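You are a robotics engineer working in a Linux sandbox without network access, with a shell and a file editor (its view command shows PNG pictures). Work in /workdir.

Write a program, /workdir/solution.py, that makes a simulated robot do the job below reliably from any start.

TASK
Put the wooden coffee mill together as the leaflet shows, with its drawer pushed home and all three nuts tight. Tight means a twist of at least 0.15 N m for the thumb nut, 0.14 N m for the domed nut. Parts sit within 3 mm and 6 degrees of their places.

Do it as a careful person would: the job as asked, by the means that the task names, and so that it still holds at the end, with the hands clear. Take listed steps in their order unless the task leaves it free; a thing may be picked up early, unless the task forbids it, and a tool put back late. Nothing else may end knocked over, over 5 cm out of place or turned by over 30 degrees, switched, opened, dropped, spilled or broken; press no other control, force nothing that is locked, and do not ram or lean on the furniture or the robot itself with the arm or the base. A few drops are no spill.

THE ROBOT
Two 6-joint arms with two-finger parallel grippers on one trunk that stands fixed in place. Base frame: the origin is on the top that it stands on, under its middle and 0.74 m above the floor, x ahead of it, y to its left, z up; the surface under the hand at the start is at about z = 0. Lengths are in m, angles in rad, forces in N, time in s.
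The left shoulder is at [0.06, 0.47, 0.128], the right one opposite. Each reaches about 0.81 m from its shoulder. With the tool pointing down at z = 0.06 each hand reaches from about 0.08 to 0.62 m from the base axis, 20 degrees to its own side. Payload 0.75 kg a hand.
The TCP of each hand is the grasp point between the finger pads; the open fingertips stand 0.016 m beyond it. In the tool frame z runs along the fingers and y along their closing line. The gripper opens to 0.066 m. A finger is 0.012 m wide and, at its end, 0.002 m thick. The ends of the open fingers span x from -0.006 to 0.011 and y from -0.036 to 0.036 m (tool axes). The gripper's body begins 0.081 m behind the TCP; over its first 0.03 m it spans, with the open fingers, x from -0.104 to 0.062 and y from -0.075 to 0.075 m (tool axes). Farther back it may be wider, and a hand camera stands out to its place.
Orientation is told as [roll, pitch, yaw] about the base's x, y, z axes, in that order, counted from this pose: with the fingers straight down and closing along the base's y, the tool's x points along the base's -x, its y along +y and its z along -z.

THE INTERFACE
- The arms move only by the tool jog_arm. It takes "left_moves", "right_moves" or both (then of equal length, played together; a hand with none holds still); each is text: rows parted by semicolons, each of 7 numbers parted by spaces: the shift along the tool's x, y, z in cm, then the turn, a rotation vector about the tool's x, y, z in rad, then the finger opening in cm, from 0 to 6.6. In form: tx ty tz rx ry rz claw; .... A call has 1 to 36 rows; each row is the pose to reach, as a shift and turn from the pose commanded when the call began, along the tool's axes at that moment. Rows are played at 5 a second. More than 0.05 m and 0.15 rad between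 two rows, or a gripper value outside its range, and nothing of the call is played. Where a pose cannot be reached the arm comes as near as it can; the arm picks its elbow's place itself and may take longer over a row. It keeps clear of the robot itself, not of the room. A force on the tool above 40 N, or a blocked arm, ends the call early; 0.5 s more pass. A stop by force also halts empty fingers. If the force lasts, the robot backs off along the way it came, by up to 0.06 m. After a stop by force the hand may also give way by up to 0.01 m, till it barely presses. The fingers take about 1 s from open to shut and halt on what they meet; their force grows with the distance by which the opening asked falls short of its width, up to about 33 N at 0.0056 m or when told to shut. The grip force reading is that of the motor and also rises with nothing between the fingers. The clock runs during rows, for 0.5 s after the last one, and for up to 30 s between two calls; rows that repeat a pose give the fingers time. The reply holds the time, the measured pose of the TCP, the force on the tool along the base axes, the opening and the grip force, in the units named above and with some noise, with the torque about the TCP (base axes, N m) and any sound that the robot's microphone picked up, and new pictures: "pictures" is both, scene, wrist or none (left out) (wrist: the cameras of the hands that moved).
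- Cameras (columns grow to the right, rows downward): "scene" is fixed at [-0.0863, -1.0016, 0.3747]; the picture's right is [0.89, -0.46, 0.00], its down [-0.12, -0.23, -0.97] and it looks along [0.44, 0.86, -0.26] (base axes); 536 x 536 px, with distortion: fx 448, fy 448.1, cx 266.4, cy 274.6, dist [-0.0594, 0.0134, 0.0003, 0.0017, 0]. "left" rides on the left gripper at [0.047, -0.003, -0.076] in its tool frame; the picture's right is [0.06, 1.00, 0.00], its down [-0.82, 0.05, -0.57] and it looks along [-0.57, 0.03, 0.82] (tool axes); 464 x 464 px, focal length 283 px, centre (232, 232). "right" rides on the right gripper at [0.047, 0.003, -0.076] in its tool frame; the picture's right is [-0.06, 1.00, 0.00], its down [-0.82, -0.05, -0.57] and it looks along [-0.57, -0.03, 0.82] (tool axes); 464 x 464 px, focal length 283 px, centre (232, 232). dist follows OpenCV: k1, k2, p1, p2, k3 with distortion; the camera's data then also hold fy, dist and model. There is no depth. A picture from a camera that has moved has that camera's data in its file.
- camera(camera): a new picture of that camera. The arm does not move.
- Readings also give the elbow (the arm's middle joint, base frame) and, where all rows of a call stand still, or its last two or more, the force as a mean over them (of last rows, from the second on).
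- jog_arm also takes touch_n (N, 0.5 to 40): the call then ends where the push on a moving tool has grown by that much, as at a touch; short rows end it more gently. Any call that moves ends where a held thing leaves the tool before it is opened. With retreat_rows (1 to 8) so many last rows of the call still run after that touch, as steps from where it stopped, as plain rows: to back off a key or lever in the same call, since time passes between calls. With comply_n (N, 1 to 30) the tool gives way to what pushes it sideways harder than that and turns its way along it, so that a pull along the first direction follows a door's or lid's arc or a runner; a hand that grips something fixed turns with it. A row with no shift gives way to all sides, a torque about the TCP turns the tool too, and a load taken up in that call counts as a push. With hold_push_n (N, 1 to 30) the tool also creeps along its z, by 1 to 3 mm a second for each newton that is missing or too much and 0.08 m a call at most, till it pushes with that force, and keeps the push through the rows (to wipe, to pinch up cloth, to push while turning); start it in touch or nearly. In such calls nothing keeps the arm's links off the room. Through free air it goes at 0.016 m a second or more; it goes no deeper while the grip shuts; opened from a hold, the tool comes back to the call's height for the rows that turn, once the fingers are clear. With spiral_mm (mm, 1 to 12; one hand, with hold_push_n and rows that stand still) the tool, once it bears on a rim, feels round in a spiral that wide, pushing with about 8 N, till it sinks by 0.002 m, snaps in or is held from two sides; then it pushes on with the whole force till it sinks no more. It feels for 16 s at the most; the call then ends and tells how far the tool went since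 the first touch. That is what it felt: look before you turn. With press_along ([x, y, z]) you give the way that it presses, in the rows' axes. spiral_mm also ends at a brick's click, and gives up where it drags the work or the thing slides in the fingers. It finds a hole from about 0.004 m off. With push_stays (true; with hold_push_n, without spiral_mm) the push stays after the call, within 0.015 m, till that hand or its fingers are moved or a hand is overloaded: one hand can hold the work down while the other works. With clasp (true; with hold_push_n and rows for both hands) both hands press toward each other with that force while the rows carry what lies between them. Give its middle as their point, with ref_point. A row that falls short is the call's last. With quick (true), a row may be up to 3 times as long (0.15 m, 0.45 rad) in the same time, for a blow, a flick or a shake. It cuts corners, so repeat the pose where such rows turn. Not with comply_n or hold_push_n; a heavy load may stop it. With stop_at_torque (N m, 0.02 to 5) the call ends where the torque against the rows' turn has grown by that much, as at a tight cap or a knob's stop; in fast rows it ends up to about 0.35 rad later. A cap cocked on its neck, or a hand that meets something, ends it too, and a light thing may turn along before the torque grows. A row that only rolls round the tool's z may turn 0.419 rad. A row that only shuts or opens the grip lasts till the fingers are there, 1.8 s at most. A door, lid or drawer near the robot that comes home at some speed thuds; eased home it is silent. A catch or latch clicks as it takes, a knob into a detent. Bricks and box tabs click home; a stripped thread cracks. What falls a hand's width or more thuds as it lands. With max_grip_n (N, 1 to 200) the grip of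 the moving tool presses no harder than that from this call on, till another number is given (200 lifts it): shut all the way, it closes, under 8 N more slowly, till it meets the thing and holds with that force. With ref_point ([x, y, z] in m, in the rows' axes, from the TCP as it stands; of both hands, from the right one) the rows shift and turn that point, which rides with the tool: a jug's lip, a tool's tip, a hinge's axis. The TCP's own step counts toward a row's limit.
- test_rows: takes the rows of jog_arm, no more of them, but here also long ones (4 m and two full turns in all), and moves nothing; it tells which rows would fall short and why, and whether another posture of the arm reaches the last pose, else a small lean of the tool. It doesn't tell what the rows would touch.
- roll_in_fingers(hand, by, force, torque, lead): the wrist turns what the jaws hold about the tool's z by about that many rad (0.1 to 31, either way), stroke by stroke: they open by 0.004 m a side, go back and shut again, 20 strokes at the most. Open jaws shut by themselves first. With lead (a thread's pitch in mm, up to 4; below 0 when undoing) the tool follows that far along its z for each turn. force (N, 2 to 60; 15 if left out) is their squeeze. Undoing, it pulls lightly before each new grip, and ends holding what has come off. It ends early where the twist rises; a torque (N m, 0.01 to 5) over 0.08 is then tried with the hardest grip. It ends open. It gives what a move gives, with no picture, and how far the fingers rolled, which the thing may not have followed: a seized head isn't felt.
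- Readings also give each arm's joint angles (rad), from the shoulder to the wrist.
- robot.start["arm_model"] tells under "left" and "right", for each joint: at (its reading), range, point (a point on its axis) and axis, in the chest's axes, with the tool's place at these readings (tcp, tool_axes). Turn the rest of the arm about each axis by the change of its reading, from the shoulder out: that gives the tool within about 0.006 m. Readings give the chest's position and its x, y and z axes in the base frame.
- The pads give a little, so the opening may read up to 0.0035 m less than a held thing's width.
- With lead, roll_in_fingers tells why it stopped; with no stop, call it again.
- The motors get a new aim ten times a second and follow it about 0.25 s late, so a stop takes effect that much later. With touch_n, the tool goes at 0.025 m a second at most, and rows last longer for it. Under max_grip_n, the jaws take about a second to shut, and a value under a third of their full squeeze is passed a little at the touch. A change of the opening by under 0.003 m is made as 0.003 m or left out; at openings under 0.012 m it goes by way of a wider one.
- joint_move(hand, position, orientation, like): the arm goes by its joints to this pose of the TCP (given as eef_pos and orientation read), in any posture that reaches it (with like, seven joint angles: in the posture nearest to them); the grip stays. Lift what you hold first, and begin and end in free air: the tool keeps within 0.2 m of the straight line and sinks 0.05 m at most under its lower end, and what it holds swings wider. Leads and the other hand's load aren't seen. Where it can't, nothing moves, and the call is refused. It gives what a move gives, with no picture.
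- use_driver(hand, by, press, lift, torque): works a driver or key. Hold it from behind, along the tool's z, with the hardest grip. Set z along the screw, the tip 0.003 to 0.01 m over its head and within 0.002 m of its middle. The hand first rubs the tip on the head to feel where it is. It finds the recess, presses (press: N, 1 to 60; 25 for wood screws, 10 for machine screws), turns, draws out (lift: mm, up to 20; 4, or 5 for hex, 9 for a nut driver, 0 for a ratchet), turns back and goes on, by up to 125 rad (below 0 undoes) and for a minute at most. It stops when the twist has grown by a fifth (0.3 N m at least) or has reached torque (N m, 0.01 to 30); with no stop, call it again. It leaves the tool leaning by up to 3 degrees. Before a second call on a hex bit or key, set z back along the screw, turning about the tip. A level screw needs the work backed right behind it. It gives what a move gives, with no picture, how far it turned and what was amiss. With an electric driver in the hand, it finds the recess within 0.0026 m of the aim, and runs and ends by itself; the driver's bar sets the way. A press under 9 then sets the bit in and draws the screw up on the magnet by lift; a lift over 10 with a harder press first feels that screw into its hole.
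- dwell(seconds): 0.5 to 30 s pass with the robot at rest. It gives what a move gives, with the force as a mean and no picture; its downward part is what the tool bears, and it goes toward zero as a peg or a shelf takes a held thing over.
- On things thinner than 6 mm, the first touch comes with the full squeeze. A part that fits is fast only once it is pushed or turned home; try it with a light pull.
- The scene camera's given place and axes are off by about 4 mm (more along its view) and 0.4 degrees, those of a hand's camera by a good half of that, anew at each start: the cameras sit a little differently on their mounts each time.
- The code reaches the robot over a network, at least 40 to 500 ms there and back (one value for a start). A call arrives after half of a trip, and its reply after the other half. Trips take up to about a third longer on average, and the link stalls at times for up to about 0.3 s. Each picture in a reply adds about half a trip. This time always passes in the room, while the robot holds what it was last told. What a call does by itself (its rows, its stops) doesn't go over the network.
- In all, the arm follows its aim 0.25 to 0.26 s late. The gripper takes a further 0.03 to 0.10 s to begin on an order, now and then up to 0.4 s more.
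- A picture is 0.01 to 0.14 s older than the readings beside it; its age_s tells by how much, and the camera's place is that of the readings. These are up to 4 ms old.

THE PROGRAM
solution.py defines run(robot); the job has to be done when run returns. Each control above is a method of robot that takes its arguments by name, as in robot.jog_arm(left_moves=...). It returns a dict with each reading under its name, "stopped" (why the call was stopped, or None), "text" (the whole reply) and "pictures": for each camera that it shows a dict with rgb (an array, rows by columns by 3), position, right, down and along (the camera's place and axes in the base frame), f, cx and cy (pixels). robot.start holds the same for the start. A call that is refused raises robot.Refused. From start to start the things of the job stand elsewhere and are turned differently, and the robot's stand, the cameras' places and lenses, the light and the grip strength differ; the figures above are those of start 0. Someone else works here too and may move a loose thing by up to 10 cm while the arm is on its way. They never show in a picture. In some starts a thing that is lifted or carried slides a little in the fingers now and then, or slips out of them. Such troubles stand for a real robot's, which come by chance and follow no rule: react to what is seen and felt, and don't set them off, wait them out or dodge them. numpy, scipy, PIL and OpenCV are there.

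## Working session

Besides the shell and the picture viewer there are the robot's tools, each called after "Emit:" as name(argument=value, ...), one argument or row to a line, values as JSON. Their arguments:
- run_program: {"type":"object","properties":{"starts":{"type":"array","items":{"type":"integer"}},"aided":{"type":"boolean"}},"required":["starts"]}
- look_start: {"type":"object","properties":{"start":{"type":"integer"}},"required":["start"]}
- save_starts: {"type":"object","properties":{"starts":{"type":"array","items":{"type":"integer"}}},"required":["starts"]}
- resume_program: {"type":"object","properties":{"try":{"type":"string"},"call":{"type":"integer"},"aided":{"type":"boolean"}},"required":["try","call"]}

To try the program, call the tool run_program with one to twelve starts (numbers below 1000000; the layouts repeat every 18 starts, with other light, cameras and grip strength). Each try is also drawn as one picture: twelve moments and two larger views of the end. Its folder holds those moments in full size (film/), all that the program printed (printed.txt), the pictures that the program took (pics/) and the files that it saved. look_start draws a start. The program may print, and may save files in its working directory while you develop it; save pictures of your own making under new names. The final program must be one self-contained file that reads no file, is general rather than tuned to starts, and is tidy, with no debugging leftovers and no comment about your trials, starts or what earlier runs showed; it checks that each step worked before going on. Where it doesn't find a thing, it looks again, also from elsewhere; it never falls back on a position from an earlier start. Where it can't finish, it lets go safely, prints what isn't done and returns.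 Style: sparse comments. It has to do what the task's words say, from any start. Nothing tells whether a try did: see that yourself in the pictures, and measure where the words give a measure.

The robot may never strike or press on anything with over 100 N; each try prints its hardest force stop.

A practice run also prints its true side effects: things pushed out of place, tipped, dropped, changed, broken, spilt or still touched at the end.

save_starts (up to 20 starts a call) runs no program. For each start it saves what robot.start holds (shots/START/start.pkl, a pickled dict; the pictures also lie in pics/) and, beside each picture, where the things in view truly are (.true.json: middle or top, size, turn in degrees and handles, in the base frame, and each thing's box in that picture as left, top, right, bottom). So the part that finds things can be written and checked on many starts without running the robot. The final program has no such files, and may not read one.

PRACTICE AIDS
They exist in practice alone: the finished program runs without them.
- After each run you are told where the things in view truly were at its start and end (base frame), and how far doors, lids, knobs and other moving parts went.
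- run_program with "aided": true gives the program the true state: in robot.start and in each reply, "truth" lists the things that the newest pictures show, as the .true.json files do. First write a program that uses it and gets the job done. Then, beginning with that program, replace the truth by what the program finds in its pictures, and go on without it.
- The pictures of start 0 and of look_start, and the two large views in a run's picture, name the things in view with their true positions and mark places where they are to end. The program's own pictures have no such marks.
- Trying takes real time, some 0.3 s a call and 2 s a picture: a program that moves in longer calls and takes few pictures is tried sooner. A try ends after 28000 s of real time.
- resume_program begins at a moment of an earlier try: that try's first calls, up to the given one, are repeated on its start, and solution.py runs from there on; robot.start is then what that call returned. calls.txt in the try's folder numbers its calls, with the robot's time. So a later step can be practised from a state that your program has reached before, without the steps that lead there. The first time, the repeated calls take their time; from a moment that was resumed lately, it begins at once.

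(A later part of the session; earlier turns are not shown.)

```bash
cd /workdir; cat dev/kin.py dev/arm.py
```

```text
class Chain:
    """Kinematics of one arm in the base frame, with the errors found by calibration."""
    USED = [0, 1, 3, 4, 5, 6]
    # One-sigma errors: joint offsets, give under gravity, shift and turn of the foot, and of the camera mount.
    SIGMA = np.r_[0.03, 0.02, 0.03, 0.06, 0.06, 0.06, 0, 0.002, 0.004, 0.02, 0.02, 0,
                  0.008, 0.008, 0.005, 0.006, 0.006, 0, [0.002] * 3, [0.004] * 3]

    def __init__(self, model, chest):
        self.q0 = np.array(model['at'])[self.USED]
        self.lo, self.hi = np.array(model['range'])[self.USED].T
        self.points = np.array(model['point'])[self.USED] + chest
        axes = np.array(model['axis'])[self.USED]
        self.axes = axes / np.linalg.norm(axes, axis=1, keepdims=True)
        self.tool = pose(Rot.from_matrix(np.array(model['tool_axes']).T).as_matrix(), np.array(model['tcp']) + chest)
        self.shoulder = self.points[1]
        self.errors = np.zeros(len(self.SIGMA))

    def links(self, q):
        T, axes, points = np.eye(4), [], []
        for axis, point, angle in zip(self.axes, self.points, q - self.q0):
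            axes.append(T[:3, :3] @ axis)
            points.append(apply(T, point))
            R = rotation(axis * angle)
            T = T @ pose(R, point - R @ point)
        return T @ self.tool, np.array(axes), np.array(points)

    def read(self, q):
        return self.links(q)[0]

    def gravity(self, q):
        T, axes, p = self.links(q)
        centres = np.array([0.3 * p[1] + 0.7 * p[2], *(p[2:5] + p[3:]) / 2, apply(T, (-0.01, 0, -0.1))])
        weights = np.outer([0.8, 0.35, 0.4, 0.12, 0.6], (0, 0, -9.81))
        return np.array([0] + [np.cross(centres[j - 1:] - p[j], weights[j - 1:]).sum(0) @ axes[j] for j in range(1, 6)])

    def true(self, q):
        e = self.errors
        T = self.read(q + e[:6] + e[6:12] * self.gravity(q))
        R = rotation(e[15:18])
        return pose(R, e[12:15] + self.shoulder - R @ self.shoulder) @ T

    def jacobian(self, q, point):
        _, axes, points = self.links(q)
        return np.hstack([np.cross(axes, point - points), axes]).T

    def solve(self, goal, q, forward=None, margin=0.0):
        """Joint readings that put the tool at goal, and whether there are any."""
        forward = forward or self.true
        for _ in range(40):
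            e = difference(goal, forward(q))
            if np.abs(e).max() < 1e-5:
                break
            J = self.jacobian(q, self.read(q)[:3, 3])
            dq = np.linalg.solve(J.T @ J + 1e-5 * np.eye(6), J.T @ e)
            q = np.clip(q + dq * min(1, 0.4 / np.abs(dq).max()), self.lo + margin, self.hi - margin)
        return q, np.abs(e).max() < 2e-4


FRICTION = np.array([0.003, 0.007, 0.006, 0.003, 0.0045, 0.003])
LOAD_FRICTION = np.array([0, 0.0017, 0, 0, 0, 0])
SAG = np.array([0, 0.0032, 0.0021, 0, 0, 0])
RUN_UP = np.array([0.012, 0.012, 0.012, 0.02, 0.015, 0.02])
EASE = (1, 0.78, 0.58, 0.41, 0.27, 0.16, 0.07, 0)
STRETCH = 0.597


class Trouble(Exception):
    """A step went wrong and may be tried again."""


class Arm:
    """One hand: moves in true coordinates, makes up for joint friction and takes pictures."""

    def __init__(self, robot, name):
        self.robot, self.name = robot, name
        self.side = 1 if name == 'left' else -1
        self.chain = Chain(robot.start['arm_model'][name], np.array(robot.start['chest position']))
        camera = robot.start['pictures'][name]
        axes = Rot.from_matrix(np.array([camera['right'], camera['down'], camera['along']]).T).as_matrix()
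        self.given_mount = inv(read_pose(robot.start, name)) @ pose(axes, camera['position'])
        self.opening = OPEN
        self.note(robot.start)
        self.forget()
        self.load, self.grasped = None, None

    @property
    def mount(self):
        return moved(self.given_mount, self.chain.errors[18:])

    @property
    def T(self):
        return self.chain.true(self.q)

    def note(self, reply):
        self.reply = reply
        joints = np.array(reply[self.name + '_joint angles'])[Chain.USED]
        self.q = self.chain.solve(read_pose(reply, self.name), joints, self.chain.read)[0]
        self.width = reply[self.name + '_grip_width']

    def lag(self, q, heading):
        """How far the command has to lie beyond q for joints that arrive with this heading."""
        load = self.chain.gravity(q)
        return heading * (FRICTION + LOAD_FRICTION * np.abs(load)) - SAG * load

    def play(self, aims, **options):
        """Send joint aims as rows; tells whether all were played."""
        origin = inv(self.chain.read(self.aim))
        steps = [origin @ self.chain.read(aim) for aim in aims]
        rows = [' '.join('%.4f' % v for v in np.r_[D[:3, 3] * 100, rotvec(D[:3, :3]), self.opening * 100]) for D in steps]
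        return self.jog(rows, aims[-1], **options)

    def jog(self, rows, aim, **options):
        self.note(self.robot.jog_arm(**{self.name + '_moves': '; '.join(rows)}, **options))
        self.aim = aim
        slipped = self.load and ('left the tool' in self.reply['text'] or self.width < 0.0003)
        if not (slipped or self.reply['stopped'] or 'out of reach' in self.reply['text']):
            return True
        self.forget()
        if slipped:
            (part, grip), self.load = self.load, None
            part.T = self.T @ grip
            raise Trouble('the %s slipped out of the fingers' % part.name)
        return False

    def forget(self):
        self.heading, self.goal = np.zeros(6), self.q
        self.aim = self.q + self.lag(self.q, self.heading)

    def reach(self, goal, near=None):
        """Joint angles that put the tool at goal with the elbow still bent, or None."""
        wrist = apply(goal, (0, 0, -0.2)) - self.chain.shoulder
        if norm(wrist) > STRETCH + 0.03:
            return None
        if near is None:
            bearing = np.arctan2(wrist[1], wrist[0])
            twist = wrap(bearing - yaw_of(goal @ pose(DOWN)))
            near = np.array([-self.side * bearing, 0.2, 1.4, 0, 1.55, -self.side * twist])
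        q, ok = self.chain.solve(goal, near, margin=0.06)
        return q if ok and self.stretch(q) < STRETCH else None

    def stretch(self, q):
        return norm(self.chain.links(q)[2][4] - self.chain.shoulder)

    def line(self, goal, step=0.03, start=None):
        """Joint angles along the straight line to goal."""
        q = self.q if start is None else start
        T = self.chain.true(q)
        d = difference(goal, T)
        n = int(np.ceil(max(norm(d[:3]) / step, norm(d[3:]) / min(0.11, 8 * step), 1e-6)))
        path = [q]
        for k in range(1, n + 1):
            q, ok = self.chain.solve(moved(T, d * k / n), q, margin=0.03)
            if not ok:
                raise Trouble('the %s hand cannot reach there' % self.name)
            path.append(q)
        return path

    def sweep(self, a, b, step=0.03):
        """Joint angles evenly between a and b, near enough for one row each."""
        poses = [self.chain.read(q) for q in np.linspace(a, b, 7)]
        d = np.array([difference(A, B) for A, B in zip(poses, poses[1:])])
        rows = 6 * max(np.linalg.norm(d[:, :3], axis=1).max() / step, np.linalg.norm(d[:, 3:], axis=1).max() / 0.11)
        return list(np.linspace(a, b, int(rows) + 2))

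    def follow(self, path, learn=1.0, hold=1, **options):
        """Go along joint angles. In free air, learn takes up that share of what is missed at the end."""
        aims, travel = [], np.zeros(6)
        for a, b in zip(path, path[1:]):
            self.heading = np.clip(self.heading + (b - a) / 0.001, -1, 1)
            travel = np.where((b - a) * travel >= 0, travel, 0) + b - a
            aims.append(b + self.lag(b, self.heading))
        aims = self.sweep(self.aim, aims[0], 0.045)[1:-1] + aims + aims[-1:] * hold
        while aims:
            count = 36 if len(aims) <= 36 else 30
            if not self.play(aims[:count], **options):
                raise Trouble('the %s hand was stopped: %s' % (self.name, self.reply['stopped'] or 'out of reach'))
            aims = aims[count:]
        self.goal = path[-1]
        self.aim = self.aim + learn * (np.abs(travel) > 0.004) * np.clip(self.q - self.goal, -0.01, 0.01)

    def move(self, goal, step=0.03, **options):
        self.follow(self.line(goal, step), **options)

    def go_on(self, goal, step=0.001, learn=0.0, **options):
        """Slowly on to goal from where the last move was meant to end."""
        self.follow(self.line(goal, step, self.goal), learn, **options)

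    def settle(self, goal, tolerance=0.0004, height=0.002, back=(0, 0, 0.008)):
        """Come in on goal slowly and with every joint running, as a joint at rest sticks."""
        q = self.line(goal)[-1]
        run_up = self.line(shift(*back) @ goal, start=q)[-1] - q
        J = self.chain.jacobian(q, goal[:3, 3])[:3]
        for j in np.nonzero(np.abs(run_up) < RUN_UP)[0]:
            sign = np.sign(run_up[j]) if abs(run_up[j]) > 0.004 else -1 if J[:2, j] @ (J @ run_up)[:2] > 0 else 1
            run_up[j] = sign * RUN_UP[j]
        for slack in (1, 1, 1.25, 1.5, 1.75, 2, 2.5, 3):
            self.follow(self.sweep(self.q, q + run_up, 0.015) + [q + run_up * s for s in EASE], learn=0.7)
            miss = difference(self.T, goal)
            blocked = slack > 1 and norm(miss[:3]) > 0.008
            if blocked or norm(miss[:2]) < slack * tolerance and abs(miss[2]) < slack * height:
                break
        note('settled', slack, (miss * 1000).round(1)[:3])
        return miss

    def relax(self, share=0.5):
        """Take back the push of a command that lies beyond what the tool touches."""
        self.goal = self.q
        self.play([self.q + self.lag(self.q, share * self.heading)] * 2)

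    def roll(self, angle, step=0.4, **options):
        """Turn the last joint alone; tells whether it went all the way."""
        for part in np.diff(np.linspace(0, angle, int(abs(angle) / step / 34) + 2)):
            shares = np.linspace(0, 1, int(abs(part) / step) + 2)[1:]
            rows = ['0 0 0 0 0 %.4f %.4f' % (s * part, self.opening * 100) for s in [*shares, 1]]
            if not self.jog(rows, self.aim + np.eye(6)[5] * part, **options):
                return False
        return True

    def grip(self, opening):
        self.opening = opening
        if not self.play([self.aim] * 2):
            self.play([self.aim] * 2)

    def look(self):
        reply = self.robot.camera(camera=self.name)
        if self.name + '_eef_pos' in reply:
            self.note(reply)
        view = View(reply['pictures'][self.name], self.T @ self.mount)
        view.q, view.width, view.tool = self.q, self.width, self.T
        view.cover(finger_areas(self.width), inv(self.mount))
        return view

    def aimed(self, target, yaw, tilt, distance):
        """The tool pose from which the camera looks at target, tilt away from straight down."""
        T = tool_pose((0, 0, 0), yaw, tilt - CAMERA_TILT)
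        camera = T @ self.mount
        return shift(*(np.array(target) - distance * camera[:3, 2] - camera[:3, 3])) @ T

    def bearing(self, p):
        return np.arctan2(*(np.array(p[:2]) - self.chain.shoulder[:2])[::-1])


class Calibration:
    """Finds both arms' errors from sightings of things that stand upright at a known height."""

    def __init__(self, arms):
        self.arms, self.sightings, self.marks, self.fingers = arms, [], [], {}
        self.covariance = np.eye(len(Chain.SIGMA) * len(arms))

    def new_mark(self, T):
        self.marks.append(T)
        return len(self.marks) - 1

    def camera_jacobian(self, arm, q, point):
        """How the errors, in sigmas, move what the camera sees at point."""
        J = arm.chain.jacobian(q, point)
        tool = arm.chain.true(q)
        blocks = [J, J * arm.chain.gravity(q)]
        for R, pivot in ((np.eye(3), arm.chain.shoulder), (tool[:3, :3], (tool @ arm.mount)[:3, 3])):
            blocks.append(np.block([[R, np.cross(R.T, point - pivot).T], [np.zeros((3, 3)), R]]))
        return np.hstack(blocks) * Chain.SIGMA

    def doubt(self, arm, q, point):
        n, k = len(Chain.SIGMA), self.arms.index(arm)
        J = self.camera_jacobian(arm, q, point)
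        return J @ self.covariance[k * n:k * n + n, k * n:k * n + n] @ J.T

    def add(self, arm, view, found, mark):
        floor = np.diag(np.r_[[0.0003] * 3, [0.002] * 3] ** 2)
        weight = np.linalg.cholesky(np.linalg.inv(4 * found.covariance + floor)).T
        self.sightings.append((arm, view.q, inv(view.T) @ found.T, weight, mark))

    def solve(self):
        n = len(Chain.SIGMA)
        first = n * len(self.arms)
        size = first + 3 * len(self.marks)
        scale = np.maximum(Chain.SIGMA, 1e-9)
        for _ in range(4):
            H = np.diag(np.r_[np.ones(first), np.ones(size - first) * 1e-2])
            g = np.r_[np.concatenate([arm.chain.errors / scale for arm in self.arms]), np.zeros(size - first)]
            for k, arm in enumerate(self.arms):
                if arm.name in self.fingers:
                    offset, weight = self.fingers[arm.name]
                    J, part = weight * Chain.SIGMA[18:], slice(k * n + 18, k * n + n)
                    H[part, part] += J.T @ J
                    g[part] += J.T @ weight @ (arm.chain.errors[18:] - offset)
            self.misfit = []
            for arm, q, seen, weight, mark in self.sightings:
                T, k = arm.chain.true(q) @ arm.mount @ seen, self.arms.index(arm)
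                r = weight @ difference(T, self.marks[mark])
                J = np.zeros((6, size))
                J[:, k * n:k * n + n] = weight @ self.camera_jacobian(arm, q, T[:3, 3])
                J[:, first + 3 * mark:first + 3 * mark + 3] = -weight[:, [0, 1, 5]]
                self.misfit.append(norm(r))
                trust = 1 if _ < 2 else 1 / (1 + (norm(r) / 5) ** 2)
                H += trust * J.T @ J
                g += trust * J.T @ r
            step = -np.linalg.solve(H, g)
            for k, arm in enumerate(self.arms):
                arm.chain.errors = arm.chain.errors + step[k * n:k * n + n] * Chain.SIGMA
            for m, (x, y, turn) in enumerate(step[first:].reshape(-1, 3)):
                self.marks[m] = moved(self.marks[m], np.array([x, y, 0, 0, 0, turn]))
        self.covariance = np.linalg.inv(H)[:first, :first]
```

```bash
cd /workdir; cat dev/cell.py
```

```text
FIXED = [drum(48, 0, 45), drum(35, 45, 105), drum(22, 105, 160, -15), drum(22, 160, 220, -45), drum(22, 220, 300, -85),
         *(prism(150, 260, z, z + 45, 622 + 0.7 * z, -390) for z in range(0, 270, 45))]
UNSEEN = {'left': prism(140, 160, 0, 138, 320, 270), 'right': prism(140, 160, 0, 60, 320, -330)}
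FLOOR = 0.024
MARGIN = 0.015
FOUND = 0.42
SURE = 0.52
MIDDLE = spin(-np.pi / 2, (0.245, -0.04, 0))
SIDES = {'left': (0.32, 0.24), 'right': (0.32, -0.33)}
BOX_VIEWS = ((0, 0.85, 0.3), (0.7, 0.65, 0.26), (1.4, 0.6, 0.24), (0, 0.45, 0.22), (-0.7, 0.65, 0.24),
             (-1.3, 0.6, 0.23), (-0.8, 1.1, 0.25), (0, 1.2, 0.27), (0.6, 1.1, 0.26), (0, 0.7, 0.2))
TABLE_VIEWS = ((0, 0.06, 0, 0.35), (0, -0.06, 0, 0.35), (0.04, 0, 0.8, 0.6), (-0.04, 0, 1.5, 0.5))
CLOSE_VIEWS = ((0, 0.6), (1, 0.6), (-1, 0.6), (0, 0.15), (2, 0.6), (-2, 0.6), (1.2, 0.2), (-1.2, 0.2), (3, 0.5))


def upright(T, z):
    return spin(yaw_of(T), (T[0, 3], T[1, 3], z))


def best(fits):
    return max(fits, key=lambda f: f.score, default=Fit(np.eye(4), 0.0, 0))


class Cell:
    """The two arms, what stands where, and clear ways between."""

    def __init__(self, robot):
        self.left, self.right = Arm(robot, 'left'), Arm(robot, 'right')
        self.arms = {'left': self.left, 'right': self.right}
        self.calibration = Calibration([self.left, self.right])
        self.box, self.drawer, self.shaft, self.collar, self.crank = Box(), Drawer(), Shaft(), Collar(), Crank()
        self.steps = [self.drawer, Ring(), self.shaft, Hopper(), Bridge(), ThumbNut(-0.05), ThumbNut(0.05),
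                      self.collar, self.crank, DomedNut()]
        self.boards = {'left': LeftBoard(), 'right': RightBoard()}
        self.unseen = dict(UNSEEN)

    def standing(self, skip=()):
        held = [arm.load[0] for arm in self.arms.values() if arm.load]
        return [p for p in [self.box] + self.steps if p.T is not None and p not in held and p not in skip]

    def room(self, points, skip=()):
        """Least distance from points to anything that stands about."""
        centre = (points.min(0) + points.max(0)) / 2
        radius = norm(points.max(0) - centre)
        least = 0.04
        things = [(np.eye(4), FIXED + list(self.unseen.values()))] + [(inv(p.T), p.solids) for p in self.standing(skip)]
        for T, solids in things:
            near = [s for s in solids if distance(apply(T, [centre]), s)[0] < radius + least]
            if near:
                local = apply(T, points)
                least = min(least, *(distance(local, s).min() for s in near))
        return least

    def ground(self, points):
        """Each point's distance from the table and the boards."""
        return np.min([points[:, 2]] + [distance(apply(inv(board.T), points), solid) for board in self.boards.values()
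                                        if board.T is not None for solid in board.solids], axis=0)

    def clear(self, arm, q):
        if q is None:
            return False
        points = hand_points(arm.opening if not arm.load else arm.width)
        if arm.load:
            points = np.vstack([points, apply(arm.load[1], arm.load[0].points)])
        points = apply(arm.chain.true(q), points)
        return min(self.room(points), points[:, 2].min() - FLOOR) > MARGIN

    def route(self, arm, goal, step=0.03):
        """Joint angles up, across and down to goal, no higher than needed."""
        def rise(way):
            T = shift(z=0.015) @ arm.chain.true(way[-1])
            inward = np.r_[(arm.chain.shoulder - T[:3, 3])[:2], 0]
            for back in (0, 0.015, 0.03, 0.05):
                q = arm.reach(shift(*inward * back) @ T, way[-1])
                if q is not None and T[2, 3] < 0.45:
                    return way.append(q)
            raise Trouble('the %s hand finds no clear way' % arm.name)

        end = arm.reach(goal, arm.q if norm(difference(goal, arm.T)[3:]) < 0.5 else None)
        end = arm.reach(goal) if end is None else end
        if end is None:
            raise Trouble('the %s hand cannot reach there' % arm.name)
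        ways = [arm.q], [end]
        for way in ways:
            while not self.clear(arm, way[-1]):
                rise(way)
        while True:
            across = arm.sweep(ways[0][-1], ways[1][-1], step)
            if all(self.clear(arm, q) for q in across[1:-1]):
                return ways[0][:-1] + across + ways[1][-2::-1]
            rise(min(ways, key=lambda way: arm.chain.true(way[-1])[2, 3]))

    def travel(self, arm, goal, **options):
        arm.follow(self.route(arm, goal), **options)

    def park(self, arm):
        """Out of the other hand's way, with the box in view."""
        arm.opening = OPEN
        goal = tool_pose((0.3, 0.3 * arm.side, 0.25), -1.7 * arm.side, 0.2)
        if norm(difference(goal, arm.T)) > 0.03:
            self.travel(arm, goal)

    def look_from(self, arm, goal):
        self.travel(arm, goal, hold=2)
        return arm.look()

    def look_at(self, arm, target, yaw, tilt, away):
        """A picture of target from about that direction, or None if the arm cannot get there."""
        for more in (0, 0.15, 0.3, 0.45):
            goal = arm.aimed(target, yaw, tilt + more, away + 0.08 * more)
            if self.clear(arm, arm.reach(goal)):
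                return self.look_from(arm, goal)
        return None


class Sight(Cell):
    """Finds the box and the parts in the hand cameras' pictures."""

    def around(self, T, skip=()):
        """Shapes near T that may hide a part of it."""
        things = [(p.shape, p.T) for p in self.standing(skip) if norm(p.T[:2, 3] - T[:2, 3]) < 0.13 + p.radius]
        return things + [(arm.load[0].shape, arm.T @ arm.load[1]) for arm in self.arms.values()
                         if arm.load and arm.load[0] not in skip]

    def calibrate(self, arm):
        """Learn the arm's errors from views of the box and of its own fingers."""
        cal, B, count = self.calibration, MIDDLE if self.box.T is None else self.box.T, 0
        for turn, tilt, away in BOX_VIEWS:
            centre = B[:3, 3] + (0, 0, 0.1)
            view = self.look_at(arm, centre, arm.bearing(centre) - arm.side * turn, tilt, away)
            if view is None:
                continue
            doubt = cal.doubt(arm, view.q, B[:3, 3])
            if not cal.marks:
                places = search([view], Box.shape, B, 0.13, np.radians(np.arange(-75, 76, 7.5)), keep=5)
                spread = spread_of(doubt + np.diag([0.003, 0.003, 0, 0, 0, 0.06]) ** 2)
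            else:
                radius = 3 * np.sqrt(doubt[0, 0] + doubt[1, 1]) + 0.005
                places = search([view], Box.shape, B, min(radius, 0.07), (-0.1, 0, 0.1) if radius > 0.03 else (0,), keep=3)
                spread = spread_of(4 * doubt + np.diag([0.003, 0.003, 0.003, 0.02, 0.02, 0.03]) ** 2)
            found = best(fit([view], Box.shape, T, spread, reaches=(8, 6, 4, 2.5)) for _, T in places)
            found = fit([view], Box.shape, found.T, freedom(found.T, (10, 10, 10), (5, 5, 5)), reaches=(3, 2.5))
            if found.score < 0.5:
                note('cal missed', arm.name, turn, tilt, '%.2f' % found.score, show=(view, [(Box.shape, found.T)]))
                continue
            if not cal.marks:
                cal.new_mark(upright(found.T, 0))
            cal.add(arm, view, found, 0)
            cal.solve()
            B = self.box.T = cal.marks[0]
            count += 1
        if count < 3:
            raise Trouble('the %s camera does not find the box' % arm.name)
        self.sight_fingers(arm)
        self.box.T = cal.marks[0]
        note('cal', arm.name, count, 'views, misfit %.1f' % max(cal.misfit))

    def sight_fingers(self, arm):
        offsets, weights = [], []
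        for yaw, lean in ((-0.5, -0.2), (-1.2, -0.3), (0.2, -0.4)):
            self.travel(arm, tool_pose((0.3, 0.3 * arm.side, 0.22), yaw * arm.side, lean))
            for opening in (0.025, OPEN):
                arm.grip(opening)
                view = arm.look()
                view.T, view.covered = np.eye(4), np.zeros_like(view.covered)
                T = inv(arm.mount)
                spread = about(freedom(T, (1.5, 1.2, 1.8), (0.2, 0.2, 0.2)), T, np.zeros(3))
                starts = [T @ shift(x, y) for x in (0, -0.002, 0.002) for y in (0, -0.002, 0.002)]
                found = best(fit([view], finger_edges(arm.width), S, spread, reaches=(8, 6, 4, 2.5), prior=T) for S in starts)
                change = np.block([[-np.eye(3), -np.cross(found.T[:3, 3], np.eye(3)).T], [np.zeros((3, 3)), -np.eye(3)]])
                change = np.kron(np.eye(2), arm.mount[:3, :3]) @ change
                covariance = 4 * change @ found.covariance @ change.T + np.diag([0.0002] * 3 + [0.002] * 3) ** 2
                note('fingers', arm.name, '%.2f' % found.score, (difference(inv(found.T), arm.mount) * 1000).round(1))
                if found.score > 0.7:
                    offsets.append(difference(inv(found.T), arm.given_mount))
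                    weights.append(np.linalg.inv(covariance))
            if len(offsets) > 1:
                break
        if offsets:
            weight = sum(weights)
            offset = np.linalg.solve(weight, sum(w @ o for w, o in zip(weights, offsets)))
            self.calibration.fingers[arm.name] = offset, np.linalg.cholesky(weight).T
            self.calibration.solve()

    def match(self, view, part, T, others=()):
        """The part fitted near T in one view; its score counts the mark too."""
        turn = 5 if part.period or abs(T[2, 2]) < 0.9 else 0
        found = fit([view], part.shape, T, freedom(np.eye(4), (3, 3, 1.2), (0.3, 0.3, turn)), others, (5, 3, 2.5))
        if part.mark and found.count:
            mark = fit([view], part.mark, found.T, freedom(T, (0.2, 0.2, 0), (0, 0, 0)), [(part.shape, found.T), *others], (2.5,))
            if mark.count > 5:
                found.score = 0.65 * found.score + 0.35 * mark.score
        return found

    def judge(self, views, part, T):
        """The part slid along its ground to suit all the views."""
        fits = [self.match(view, part, T, self.around(T, [part])) for view in views]
        counts, scores = np.array([(f.count, f.score) for f in fits]).T
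        shares = counts / [max(len(view.samples(part.shape, T, everywhere=True)[0]), 20) for view in views]
        shares[shares < 0.4] = 0
        weights = shares * scores ** 4 + 1e-9
        step = weights @ [difference(f.T, T) for f in fits] / weights.sum()
        return Fit(moved(T, step * (1, 1, 0, 0, 0, 1)), (shares @ scores + 0.15) / (shares.sum() + 0.5), counts.sum())

    def candidates(self, views, part, place, radius, heights, postures=(np.eye(4),)):
        """Likely poses of a part that rests at one of the heights, the best first."""
        found = []
        for posture in postures:
            turns = part.turns(np.radians(7.5 if part.period > 2 else 30))
            if abs(posture[2, 2]) < 0.99:
                turns = np.arange(0, 2 * np.pi, min(0.4, 0.007 / part.radius))
            for z in heights:
                places = search(views, part.shape.at(posture), shift(*place[:2], z), radius, turns, keep=6, detail=60)
                found += [self.judge(views, part, T @ posture) for _, T in places if self.vacant(part, T @ posture)]
        return sorted(found, key=lambda f: -f.score)

    def vacant(self, part, T):
        return self.room(apply(T, [part.middle]), [part]) > 0.002

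    def table_views(self, arm, place):
        arm.opening = OPEN
        views = [self.look_at(arm, (place[0] + x, place[1] + y * arm.side, BOARD), -turn * arm.side, tilt, 0.3)
                 for x, y, turn, tilt in TABLE_VIEWS]
        return [view for view in views if view]

    def survey(self, arm):
        """Look over an arm's side of the table and share out what is seen among its parts."""
        place, board = SIDES[arm.name], self.boards[arm.name]
        views = self.table_views(arm, place)
        if not views:
            raise Trouble('the %s camera cannot look over its side' % arm.name)
        del self.unseen[arm.name]
        places = search(views, board.shape, spin(yaw_of(MIDDLE), (*place, 0)), 0.1, np.radians(np.arange(-21, 22, 3.5)), detail=80)
        found = best(fit(views, board.shape, T, freedom(T, (4, 4, 0), (0, 0, 2))) for _, T in places)
        note('survey board', '%.2f' % found.score)
        board.T = found.T if found.score > FOUND else None
        choices = [(0.0, [])]
        for part in (p for p in self.steps if p.hand == arm.name):
            found = self.candidates(views, part, place, 0.18, [part.rest])
            if best(found).score < FOUND:
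                found = self.candidates(views, part, place, 0.18, {BOARD, 0.0} - {part.rest})
            note('survey', part.name, *['%.2f' % f.score for f in found[:5]])
            choices += [(gain + f.score - FOUND, taken + [(part, f.T)]) for gain, taken in choices for f in found[:5]
                        if f.score > FOUND and not any(part.overlaps(f.T, p, U) or p.overlaps(U, part, f.T)
                                                       or norm((f.T - U)[:2, 3]) < 0.015 for p, U in taken)]
            choices = sorted(choices, key=lambda c: -c[0])[:40]
        for part, T in choices[0][1]:
            part.T = T

    def close_views(self, arm, target, away):
        """Three pictures of target from different sides, with the box out of the way."""
        arm.opening, views = OPEN, []
        for turn, tilt in CLOSE_VIEWS:
            yaw = arm.bearing(target) - turn * arm.side
            eye = (arm.aimed(target, yaw, tilt, away) @ arm.mount)[:3, 3]
            if len(views) < 3 and not hidden(np.array([target - eye]), [(Box.shape, shift(*-eye) @ self.box.T)])[0]:
                views += filter(None, [self.look_at(arm, target, yaw, tilt, away)])
        return views

    def over_mill(self, place):
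        return np.abs(apply(inv(self.box.T), place)[:2]).max() < 0.06

    def inspect(self, arm, part, place, radius):
        """Look closely at a place, on the table or on the mill; tells whether the part is there, however it lies."""
        on_mill = self.over_mill(place)
        target = apply(self.box.T, (0, 0, 0.13)) if on_mill else np.r_[place[:2], BOARD + part.middle[2] / 2]
        views = self.close_views(arm, target, 0.14 + (0.06 if on_mill else radius) + part.radius / 2)
        if len(views) < 2:
            return False
        if on_mill:
            seat = self.sight_box(views[0]) @ part.seat
            found = self.candidates(views, part, self.box.T[:2, 3], 0.07, [0.095], part.postures())[:2]
            for height in np.arange(0, max(part.entries, default=0) + 0.004, 0.005):
                places = search(views, part.shape, shift(z=height) @ seat, 0.012, part.turns(0.13), keep=1, detail=60)
                found += [self.judge(views, part, T) for _, T in places]
        else:
            found = self.candidates(views, part, place, radius, {0.0, BOARD, part.rest}, part.postures())
        found.sort(key=lambda f: -f.score)
        leaning = [self.lean_fit(views, part, f.T) for f in found[:3]]
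        resting, leaning = best(found), best(f for f in leaning if on_mill or self.vacant(part, f.T))
        found = leaning if leaning.score > resting.score + 0.04 else resting
        note('inspect', part.name, len(views), '%.2f/%.2f' % (resting.score, leaning.score), found.count, 'tilt %.0f' % np.degrees(tilt_of(found.T)), (apply(found.T, part.middle) * 1000).round(), show=(views[0], [(part.shape, found.T)]))
        if found.score < SURE or found.count < 80:
            return False
        part.T, part.astray = found.T, True
        return True

    def lean_fit(self, views, part, T):
        """The part fitted near T at any height and slant."""
        middle, others = apply(T, part.middle), self.around(T, [part])
        spread = about(freedom(np.eye(4), (4, 4, 5), (10, 10, 10)), T, middle)
        step = min(0.35, 0.012 / part.radius)
        starts = [shift(*middle) @ pose(rotation((x, y, 0))) @ shift(*-middle) @ T
                  for x, y in step * np.array([(0, 0), (1, 0), (-1, 0), (0, 1), (0, -1)])]
        found = best(fit(views, part.shape, S, spread, others, (10, 7, 4)) for S in starts)
        return self.judge(views, part, fit(views, part.shape, found.T, spread, others, (5, 3, 2.5)).T)

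    def find(self, arm, part):
        """Look for a part where it was last, then along its way, on the mill and round about."""
        centre, side = self.box.T[:3, 3], np.r_[SIDES[arm.name], 0]
        regions = [side, centre + (-0.1, 0.08 * arm.side, 0), centre + (0.15, 0.08 * arm.side, 0)]
        last, part.T = part.T, None
        if last is not None:
            last = apply(last, part.middle)
            if (last[2] < 0.08 or self.over_mill(last)) and self.inspect(arm, part, last, 0.04):
                return
            regions.insert(0, last if part.origin is None else (last + part.origin) / 2)
        tried = []
        for region in regions:
            views = self.table_views(arm, region)
            found = self.candidates(views, part, region, 0.17, (0.0, BOARD), part.postures()) if views else []
            note('scan', part.name, region[:2], *['%.2f' % f.score for f in found[:5]])
            for f in found[:6]:
                place = apply(f.T, part.middle)
                if f.score > max(0.3, found[0].score - 0.1) and all(norm(place - p) > 0.025 for p in tried):
                    tried.append(place)
                    if self.inspect(arm, part, place, 0.02):
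                        return
            if region is regions[0] and self.inspect(arm, part, centre, 0.06):
                return
        raise Trouble('the %s is not to be seen' % part.name)

    def sight_box(self, view, B=None):
        """The box as this view shows it; B is a pose seen a moment ago, to be corrected only a little."""
        others = self.around(self.box.T, [self.box])
        found = None
        if B is not None:
            found = fit([view], Box.shape, B, freedom(B, (0.5, 0.5, 0.4), (0.1, 0.1, 0.2)), others, (3, 2.5))
        if not found or found.score < 0.55:
            B = self.box.T
            found = fit([view], Box.shape, B, freedom(B, (4, 4, 1), (0.3, 0.3, 2)), others, (12, 6, 4, 2.5))
        if found.score < 0.82:
            farther = self.seek_box(view, 0.022, np.radians(np.arange(-9, 10, 3)))
            found = farther if farther.score > found.score + 0.05 else found
        note('box', '%.2f' % found.score, found.count, (difference(found.T, self.box.T) * 1000).round(1)[[0, 1, 2, 5]], show=(view, [(Box.shape, found.T)] + others))
        if found.score < 0.45 or found.count < 60:
            raise Trouble('the box is not where it was')
        self.move_box(found.T)
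        return found.T

    def seek_box(self, view, radius, turns):
        B = self.box.T
        mounted = [(p.shape, inv(B) @ p.T) for p in self.steps if p.mounted]
        held = [(arm.load[0].shape, arm.T @ arm.load[1]) for arm in self.arms.values() if arm.load]
        mill = total([Box.shape] + [shape.at(T) for shape, T in mounted])
        return best(fit([view], Box.shape, T, freedom(T, (3, 3, 1), (0.3, 0.3, 3)), held + [(s, T @ X) for s, X in mounted], (6, 4, 2.5))
                    for _, T in search([view], mill, B, radius, turns))

    def find_box(self, arm):
        """Look for the box from farther off, wherever it may have got to."""
        centre = self.box.T[:3, 3] + (0, 0, 0.06 if arm.load else 0.1)
        for turn in (0, 0.7, -0.7):
            view = self.look_at(arm, centre, arm.bearing(centre) + turn, 0.8, 0.3)
            if view:
                found = self.seek_box(view, 0.12, np.radians(np.arange(-45, 46, 7.5)))
                note('find box', '%.2f' % found.score, found.count, (difference(found.T, self.box.T) * 1000).round(1)[[0, 1, 2, 5]], show=(view, [(Box.shape, found.T)]))
                if found.score > 0.5:
                    return self.move_box(found.T)
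        raise Trouble('the box is not to be seen')

    def move_box(self, T):
        T = upright(T, 0)
        for part in self.steps:
            if part.mounted:
                part.T = T @ inv(self.box.T) @ part.T
        self.box.T = T

    def sight_part(self, view, part):
        """A loose part's pose, corrected from a close view."""
        turns = {0: (0,), np.pi / 2: np.radians(np.arange(-45, 45, 10))}.get(part.period, (-0.1, 0, 0.1))
        turns = turns if tilt_of(part.T) < 0.1 else (0,)
        others = self.around(part.T, [part])
        found = best(self.match(view, part, T, others) for _, T in search([view], part.shape, part.T, 0.012, turns, keep=6))
        note('refind', part.name, '%.2f' % found.score, (difference(found.T, part.T) * 1000).round(1)[[0, 1, 2, 5]], show=(view, [(part.shape, found.T)]))
        if found.score < FOUND:
            raise Trouble('the %s is not where it was' % part.name)
        return found.T

    def sight_load(self, arm, view):
        """Correct the pose of the part in the hand, which may have slid in the fingers."""
        part = arm.load[0]

        def near(T, shifts, turns):
            spread = about(freedom(view.tool, shifts, np.multiply(turns, (1, 1, part.period > 0))), T, (view.tool @ PADS)[:3, 3])
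            return fit([view], part.shape, T, spread, reaches=(8, 6, 4, 2.5))

        found = near(view.tool @ arm.grasped[-1], (1.2, 0.7, 0.8), (1.2, 2, 3))
        slides = [(0, z, roll, pitch) for z in (0, 0.004, 0.008) for roll, pitch in ((0, 0), (0.06, 0), (-0.06, 0), (0, 0.13), (0, -0.13))]
        slides += [(x, z, 0, 0) for x in (-0.004, 0.004) for z in (0, 0.005)]
        starts = [PADS @ pose(rotation((roll, pitch, 0)), (x, 0, z)) @ inv(PADS) @ arm.grasped[0] for x, z, roll, pitch in slides]
        slid = best(near(view.tool @ T, (2.5, 0.7, 2.5), (2, 6, 4)) for T in starts + [arm.load[1]])
        note('load', '%.2f/%.2f' % (found.score, slid.score), found.count, (difference(inv(view.tool) @ found.T, arm.grasped[0]) * 1000).round(1), (difference(inv(view.tool) @ slid.T, arm.grasped[0]) * 1000).round(1) if slid.score > found.score + 0.03 else '', show=(view, [(part.shape, found.T)]))
        if slid.score > found.score + 0.05:
            found = slid
            arm.grasped.append(inv(view.tool) @ found.T)
        arm.load = part, inv(view.tool) @ found.T
        return found.score
```

```bash
cd /workdir; sed -n 1,340p dev/job.py
```

```text
WIND = 2.85
ATTEMPTS = 6
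TORQUES = (0.22, 0.22, 0.21, 0.2, 0.19, 0.18, 0.18, 0.18, 0.17, 0.17)
MOUTH = shift(0, -0.133, 0.010)


class NoGrasp(Trouble):
    """A part cannot be taken to its place as it lies."""


def heading(T):
    return yaw_of(T @ pose(DOWN))


def way_out(part, T):
    """The way by which the hand at T comes and goes: straight up, or along its fingers from a part that lies aslant."""
    return UP if tilt_of(part.T) < 0.1 else -T[:3, 2]


def over_ground(distances, points):
    """The least of the hand points' distances, with more to spare far from the pads."""
    return (distances - 0.05 * np.linalg.norm(points - PADS[:3, 3], axis=1)).min()


class Job(Sight):
    """The steps of the leaflet."""
    way_back = None

    def strain(self, arm, T):
        return wrap(heading(T) - arm.bearing(T[:3, 3])) ** 2

    def spare(self, arm, T, opening, lift, skip):
        """Room round the hand at T, or -1 if it cannot get there from above."""
        q = arm.reach(shift(z=lift) @ T)
        if q is None or arm.reach(T, q) is None:
            return -1
        return self.room(apply(T, hand_points(opening)), skip)

    def leeway(self, arm, part, G, opening):
        """Room round the hand as it takes a part; where that has strayed, the ground and the way in count too."""
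        T = part.T @ G
        if not part.astray:
            return self.spare(arm, T, opening, 0.04, [part])
        points, before = hand_points(opening), shift(*0.04 * way_out(part, T)) @ T
        room = over_ground(self.ground(apply(T, points)), points) if T[2, 2] < -0.4 else -1
        if room <= 0 or any(q is None or q[4] < 0.3 for q in (arm.reach(T), arm.reach(before))):
            return -1
        return min(room, self.spare(arm, T, opening, 0.04, [part]), self.room(apply(before, hand_points(OPEN)), [part]))

    def burden(self, arm, room, T):
        """What speaks against a pose that leaves the hand so much room and takes it as far as T."""
        if room <= 0:
            return np.inf
        return 300 * max(0, 0.004 - room) + 40 * max(0, arm.stretch(arm.reach(T)) - 0.575)

    def plan(self, arm, part):
        """The grasp and the seat that suit the arm and leave it room at both ends; a part in the hand keeps its grasp."""
        known, lift = {}, part.entries[0] + 0.02

        def once(T, rise, room):
            key = (T.round(4) + 0.0).tobytes()
            if key not in known:
                known[key] = self.burden(arm, room(), shift(z=rise) @ T)
            return known[key]

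        keyed_to = self.collar if part is self.crank else self.shaft
        key = spin(wrap(yaw_of(inv(self.box.T) @ keyed_to.T), np.pi / 2) if part.keyed else 0)
        options = [(2 * cost + 0.15 * self.strain(arm, part.T @ G) + 0.5 * self.strain(arm, self.box.T @ seat @ key @ G), G, seat @ key)
                   for G, cost in ([(inv(arm.load[1]), 0)] if arm.load else part.grasps()) for seat in part.seats()]
        choice = np.inf, None, None
        for cost, G, seat in sorted(options, key=lambda o: o[0]):
            T = self.box.T @ seat @ G
            if cost < choice[0] and not arm.load:
                cost += once(part.T @ G, 0.04, lambda: self.leeway(arm, part, G, part.width + part.gap))
            if cost < choice[0]:
                cost += once(T, lift, lambda: self.spare(arm, T, part.width + 0.008, lift, [part]))
            if cost < choice[0]:
                choice = cost, G, seat
        if choice[1] is None:
            raise NoGrasp('there is no way to take the %s to its place' % part.name)
        note('plan', part.name, 'cost %.2f' % choice[0], 'yaw', np.degrees([heading(part.T @ choice[1]), heading(self.box.T @ choice[2] @ choice[1])]).round(), 'lean', np.degrees(tilt_of(choice[1] @ pose(DOWN))).round())
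        return choice[1:]

    def close_on(self, arm, goal, width, gap, up=UP):
        """Come down round something that wide and shut the fingers on it."""
        def height():
            return (arm.T - goal)[:3, 3] @ up

        arm.opening = min(width + gap, OPEN)
        arm.settle(shift(*0.016 * up) @ goal, 0.0006, back=0.008 * up)
        arm.go_on(shift(*0.005 * up) @ goal, 0.0015, learn=0.7)
        arm.go_on(goal)
        if height() > 0.0015:
            arm.go_on(shift(*-0.002 * up) @ goal)
        arm.relax(-0.4)
        if height() > 0.004:
            raise Trouble('the %s fingers met something' % arm.name)
        arm.grip(0)
        note('closed', (difference(arm.T, goal) * 1000).round(1)[:3], 'width', arm.width, arm.reply[arm.name + '_gripper_force'])
        if not max(width - 0.004, 0.0004) < arm.width < width + 0.004:
            arm.grip(min(width + gap, OPEN))
            arm.move(shift(*0.03 * up) @ arm.T, 0.005)
            raise Trouble('the %s fingers missed their hold' % arm.name)

    def pick(self, arm, part, G, width):
        up, arm.opening = way_out(part, part.T @ G), OPEN
        part.T = self.sight_part(self.look_from(arm, shift(*0.04 * up) @ part.T @ G), part)
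        arm.opening = np.clip(width + part.gap, 0.03, OPEN)
        arm.move(shift(*0.022 * up) @ part.T @ G, 0.008, hold=2)
        if norm(difference(self.sight_part(arm.look(), part), part.T)[:2]) > 0.003:
            raise Trouble('the %s has moved' % part.name)
        self.close_on(arm, part.T @ G, width, part.gap, up)
        grip = inv(arm.T) @ part.T
        grip[1, 3] = inv(G)[1, 3]
        arm.load, arm.grasped, part.origin = (part, grip), [grip], apply(part.T, part.middle)
        arm.move(shift(z=0.03) @ arm.T, 0.006)
        self.sight_load(arm, arm.look())

    def set_down(self, arm, T, gap=0.008):
        goal = T @ inv(arm.load[1])
        self.travel(arm, shift(z=0.03) @ goal)
        arm.settle(shift(z=0.016) @ goal, 0.0006)
        arm.go_on(shift(z=0.005) @ goal, 0.0015, learn=0.7)
        arm.go_on(goal)
        self.release(arm, gap)

    def release(self, arm, gap=0.008):
        part, grip = arm.load
        part.T, arm.load = arm.T @ grip, None
        arm.opening = min(arm.width + 0.001 + gap, OPEN)
        arm.relax(0)
        arm.move(shift(*0.025 * way_out(part, arm.T)) @ arm.T, 0.005)

    def turnings(self, arm, part):
        """Ways to take a part as it lies and to leave it on a flat top, as (cost, hold, width, posture), the best first."""
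        slants = [tool_pose((0, 0, 0), 0, lean) @ pose(rotation((roll, 0, 0)))
                  for lean in np.radians(np.arange(-55, 61, 5)) for roll in np.radians([0, 20, -20, 40, -40])]
        slants = [U for U in slants if U[2, 2] < -0.49]
        ups = np.array([U[2, :3] for U in slants])
        holds = [(G @ shift(z=-back), width, 60 * back) for G, width in part.holds for back in (0, 0.003)]
        lowest, options = {}, []
        for G, width, cost in holds + [(G, part.width, 0.0) for G, _ in part.grasps()]:
            T = part.T @ G
            if T[2, 2] > -0.49 or abs(T[2, 1]) > (0.45 if width > 0.003 else 0.9):
                continue
            if width not in lowest:
                points = hand_points(min(width + 0.016, OPEN))
                lowest[width] = np.array([over_ground(points @ up, points) for up in ups]) - 0.001
            foot = (apply(inv(G), part.shape.points) @ ups.T).min(0)
            costs = (np.abs(np.arccos(np.clip(ups @ G[2, :3], -1, 1)) - part.goal) + 100 * np.maximum(foot - lowest[width], 0)
                     + 0.3 * np.arccos(-ups[:, 2]) + 0.5 * np.abs(ups[:, 1]))
            k = costs.argmin()
            cost += costs[k] + 0.3 * np.arccos(-T[2, 2]) + abs(T[2, 1]) + 0.04 * self.strain(arm, T)
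            options.append((cost, G, width, shift(z=-min(foot[k], lowest[width][k])) @ slants[k] @ inv(G)))
        return sorted(options, key=lambda o: o[0])

    def turn_over(self, arm, part):
        """Move a part that cannot be mounted from where it lies to a free spot, and leave it as upright as may be."""
        choice = np.inf, None, None, None
        for cost, G, width, posture in self.turnings(arm, part):
            if cost < choice[0]:
                room = self.leeway(arm, part, G, min(width + part.gap, OPEN))
                cost += 0.3 * self.burden(arm, room, shift(z=0.04) @ part.T @ G)
            if cost < choice[0]:
                choice = cost, G, width, posture
        _, G, width, posture = choice
        if G is None:
            raise Trouble('the %s lies where the fingers cannot take it' % part.name)
        spot = self.free_spot(arm, part, posture, G, min(width + 0.016, OPEN))
        note('turn over', part.name, 'cost %.2f' % choice[0], 'width', width, 'tilts', np.degrees([tilt_of(part.T), tilt_of(spot)]).round(), 'leans', np.degrees([tilt_of(X @ G @ pose(DOWN)) for X in (part.T, spot)]).round(), spot[:3, 3])
        self.pick(arm, part, G, width)
        self.set_down(arm, spot, 0.016)

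    def free_spot(self, arm, part, posture, G, opening):
        """Where on its board a part may be put down in that posture; one that stays lying is laid across the arm."""
        def cost(T):
            along = T[:2, 2] @ spin(arm.bearing(T[:, 3]))[:2, 0]
            return 8 * norm((T - board.T)[:2, 3]) + 0.5 * self.strain(arm, T @ G) + part.goal * abs(along)

        board, grid = self.boards[arm.name], np.arange(-0.1, 0.11, 0.02)
        posture = shift(*-apply(posture, part.middle)[:2]) @ posture
        spots = [] if board.T is None else [board.T @ spin(yaw, (x, y, BOARD)) @ posture for x in grid for y in grid for yaw in YAWS]
        spots.sort(key=cost)
        for margin in (0.025, 0.01):
            for T in spots:
                local = apply(inv(board.T) @ T, part.points)
                if ((np.abs(local[:, :2]) > board.solids[0][3:5] - margin).any() or self.room(apply(T, part.points), [part]) < margin
                        or any(distance(local, s).min() < margin for s in board.solids[1:])):
                    continue
                hand = apply(inv(board.T) @ T @ G, hand_points(opening))
                if (all(distance(hand, s).min() > 0.005 for s in board.solids[1:])
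                        and self.spare(arm, T @ G, opening, 0.04, [part]) > 0.008 and arm.reach(T @ G)[4] > 0.35):
                    return T
        raise Trouble('there is no free spot for the %s' % part.name)

    def retrieve(self, arm, part):
        """Find a part that has strayed, and turn it over until it can be taken to its place."""
        for _ in range(5):
            axis = UP if part.T is None else part.T[:3, 2]
            self.find(arm, part)
            if part.reversible and part.T[:3, 2] @ axis < 0:
                part.reverse()
            tell(NAMES[part.name], 'mill box')
            part.mounted = part.engaged(inv(self.box.T @ part.seat) @ part.T)
            if part.mounted or self.takeable(arm, part):
                return
            self.turn_over(arm, part)
        raise Trouble('the %s does not come upright' % part.name)

    def takeable(self, arm, part):
        if part is self.drawer:
            return any(self.leeway(arm, part, G, 0.02) > 0.002 for G, _ in part.grasps())
        try:
            return bool(self.plan(arm, part))
        except NoGrasp:
            return False

    def slide_box(self, goal):
        """Hold the box's top between its bore and its edge, and slide it to goal."""
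        for _ in range(3):
            miss = difference(self.box.T, goal)
            note('box off', (miss * 1000).round(1)[[0, 1, 5]])
            if norm(miss[:2]) < 0.005 and abs(miss[5]) < 0.06:
                return
            options = [(max(self.strain(arm, B @ G) for B in (self.box.T, goal)) + (arm is self.right), arm, G)
                       for arm in self.arms.values() for G, _ in self.box.grasps()
                       if min(self.spare(arm, B @ G, 0.058, 0.04, [self.box, self.drawer]) for B in (self.box.T, goal)) > 0.008]
            if not options:
                raise Trouble('neither hand can move the box')
            _, arm, G = min(options, key=lambda o: o[0])
            self.park(self.left if arm is self.right else self.right)
            arm.opening = OPEN
            B = self.sight_box(self.look_from(arm, shift(z=0.04) @ self.box.T @ G))
            self.close_on(arm, B @ G, self.box.width, self.box.gap)
            hold = inv(self.box.T) @ arm.T
            arm.move(goal @ hold, 0.004)
            arm.opening = 0.056
            arm.relax(0)
            self.move_box(arm.T @ inv(hold))
            arm.move(shift(z=0.04) @ arm.T, 0.008)
            self.sight_box(arm.look())

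    def box_poses(self):
        """Poses of the box that suit both hands, the nearest to where it was found first."""
        moves = [(x, y, turn) for x in np.arange(-0.03, 0.09, 0.014) for y in np.arange(-0.108, 0.07, 0.012)
                 for turn in np.radians([0, -10, -20, 10, 20])]
        moves.sort(key=lambda m: np.hypot(*m[:2]) / 0.02 + abs(m[2]) / 0.25)
        poses = (moved(self.home, np.array([x, y, 0, 0, 0, turn])) for x, y, turn in moves)
        return (B for B in poses if self.workable(B, 0.01))

    def workable(self, B, margin=0.0):
        """Whether the left hand reaches the middle of a box at B, and the right hand its far post."""
        middle, post = B[:2, 3] - self.left.chain.shoulder[:2], (apply(B, (-0.05, 0, 0)) - self.right.chain.shoulder)[:2]
        return norm(middle) < 0.592 - margin and norm(post) < 0.525 - margin

    def pusher(self, B, x, out, gap):
        """The tool pose with the shut fingers gap short of the drawer's front; it leans back to pass under the top."""
        lean = np.interp(out, (0, 0.045), (0.4, 0.2))
        return B @ shift(y=-out - gap) @ Drawer.seat @ pinch(np.copysign(25, x), 12 * lean - 53, 25, np.pi / 2, lean)

    def drawer_grasp(self, B, margin):
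        """A grasp that takes the drawer into a box at B, or None."""
        arm, skip = self.left, [self.drawer, self.box]
        if self.room(apply(B @ MOUTH, self.drawer.points), skip) < margin:
            return None
        for G, _ in self.drawer.grasps():
            poses = [B @ MOUTH @ G] + [self.pusher(B, G[0, 3], out, 0.008) for out in (0.045, 0)]
            if (all(self.spare(arm, T, 0.02, 0.05, skip) > margin + 0.006 for T in poses)
                    and self.leeway(arm, self.drawer, G, 0.02) > 0.002):
                return G
        return None

    def fit_drawer(self):
        arm, drawer = self.left, self.drawer
        poses = (B for B in self.box_poses() if self.drawer_grasp(B, 0.014) is not None)
        while (G := self.drawer_grasp(self.box.T, 0.007)) is None or not self.workable(self.box.T):
            goal = next(poses, None)
            if goal is None:
                raise Trouble('there is no room in front of the box for the drawer')
            self.slide_box(goal)
        note('drawer grasp', G[:3, 3], np.degrees(tilt_of(G @ pose(DOWN))))
        self.park(self.right)
        arm.opening = OPEN
        B = self.sight_box(self.look_from(arm, shift(z=0.02) @ self.box.T @ MOUTH @ G))
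        watched = self.sight_box(self.right.look())
        drawer.side = G[0, 3]
        self.pick(arm, drawer, G, drawer.width)
        self.travel(arm, B @ shift(z=0.04) @ MOUTH @ inv(arm.load[1]))
        try:
            self.enter_drawer(arm, B, watched)
        except Trouble:
            if arm.load:
                arm.move(self.box.T @ shift(y=-0.005, z=0.002) @ MOUTH @ inv(arm.load[1]), 0.005)
            raise
        drawer.mounted = True
        self.release(arm)

    def enter_drawer(self, arm, B, watched):
        """Slide the drawer in the hand into the box at B, while the other camera watches whether that gives way."""
        def at(x, y, z=0.0):
            return B @ shift(x, y - 0.063, 0.010 + z) @ inv(arm.load[1])

        for x in (0, 0.001, -0.001, 0.002, -0.002):
            arm.move(at(x, -0.068, 0.012), 0.006)
            before, watched = watched, self.sight_box(self.right.look())
            B = watched @ inv(before) @ B if norm(difference(watched, before)[:2]) > 0.002 else B
            self.sight_load(arm, arm.look())
            arm.settle(at(x, -0.060, 0.003), 0.0005, 0.0012, back=B[:3, :3] @ (0, -0.004, 0.006))
            arm.go_on(at(x, -0.057, -0.001))
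            tell('drawer', 'mill box')
            arm.go_on(at(x, -0.043, -0.001))
            pushed = difference(self.sight_box(self.right.look()), watched)
            note('in', (B[:3, :3].T @ difference(arm.T, at(x, -0.043))[:3] * 1000).round(1), (pushed * 1000).round(1))
            if norm((difference(arm.T, at(x, -0.043)) - pushed)[:2]) < 0.005:
                return arm.go_on(at(x, -0.017 - inv(arm.load[1])[1, 3]), 0.003)
            arm.move(at(x, -0.066), 0.003)
        raise Trouble('the drawer does not go in')

    def sight_drawer(self, view):
        """How far the drawer stands out of the box."""
        B = self.sight_box(view)
        found = best(fit([view], Drawer.mark, B @ shift(y=-out) @ Drawer.seat, freedom(B, (0.7, 3, 0.5 + 40 * out), (0.3 + 50 * out, 0.3, 0.7)),
                         [(Box.shape, B)], (6, 4, 2.5)) for out in np.arange(0, 0.08, 0.005))
        out = -(inv(B @ Drawer.seat) @ found.T)[1, 3]
        note('drawer out %.1f' % (out * 1000), '%.2f' % found.score, found.count, show=(view, [(Drawer.shape, found.T), (Box.shape, B)]))
        if found.score < FOUND:
            self.drawer.mounted = False
            raise Trouble('the drawer is not in the box')
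        self.drawer.T = self.box.T @ shift(y=-out) @ Drawer.seat
        return out

    def push_drawer(self):
        arm, x = self.left, self.drawer.side
        out = -(inv(self.box.T @ Drawer.seat) @ self.drawer.T)[1, 3]
        for _ in range(5):
            arm.opening = OPEN
            out = self.sight_drawer(self.look_from(arm, shift(z=0.04) @ self.pusher(self.box.T, x, out, 0.008 + max(0, 0.03 - out))))
            tell('drawer', 'mill box')
            if out < 0.0012:
                return
```

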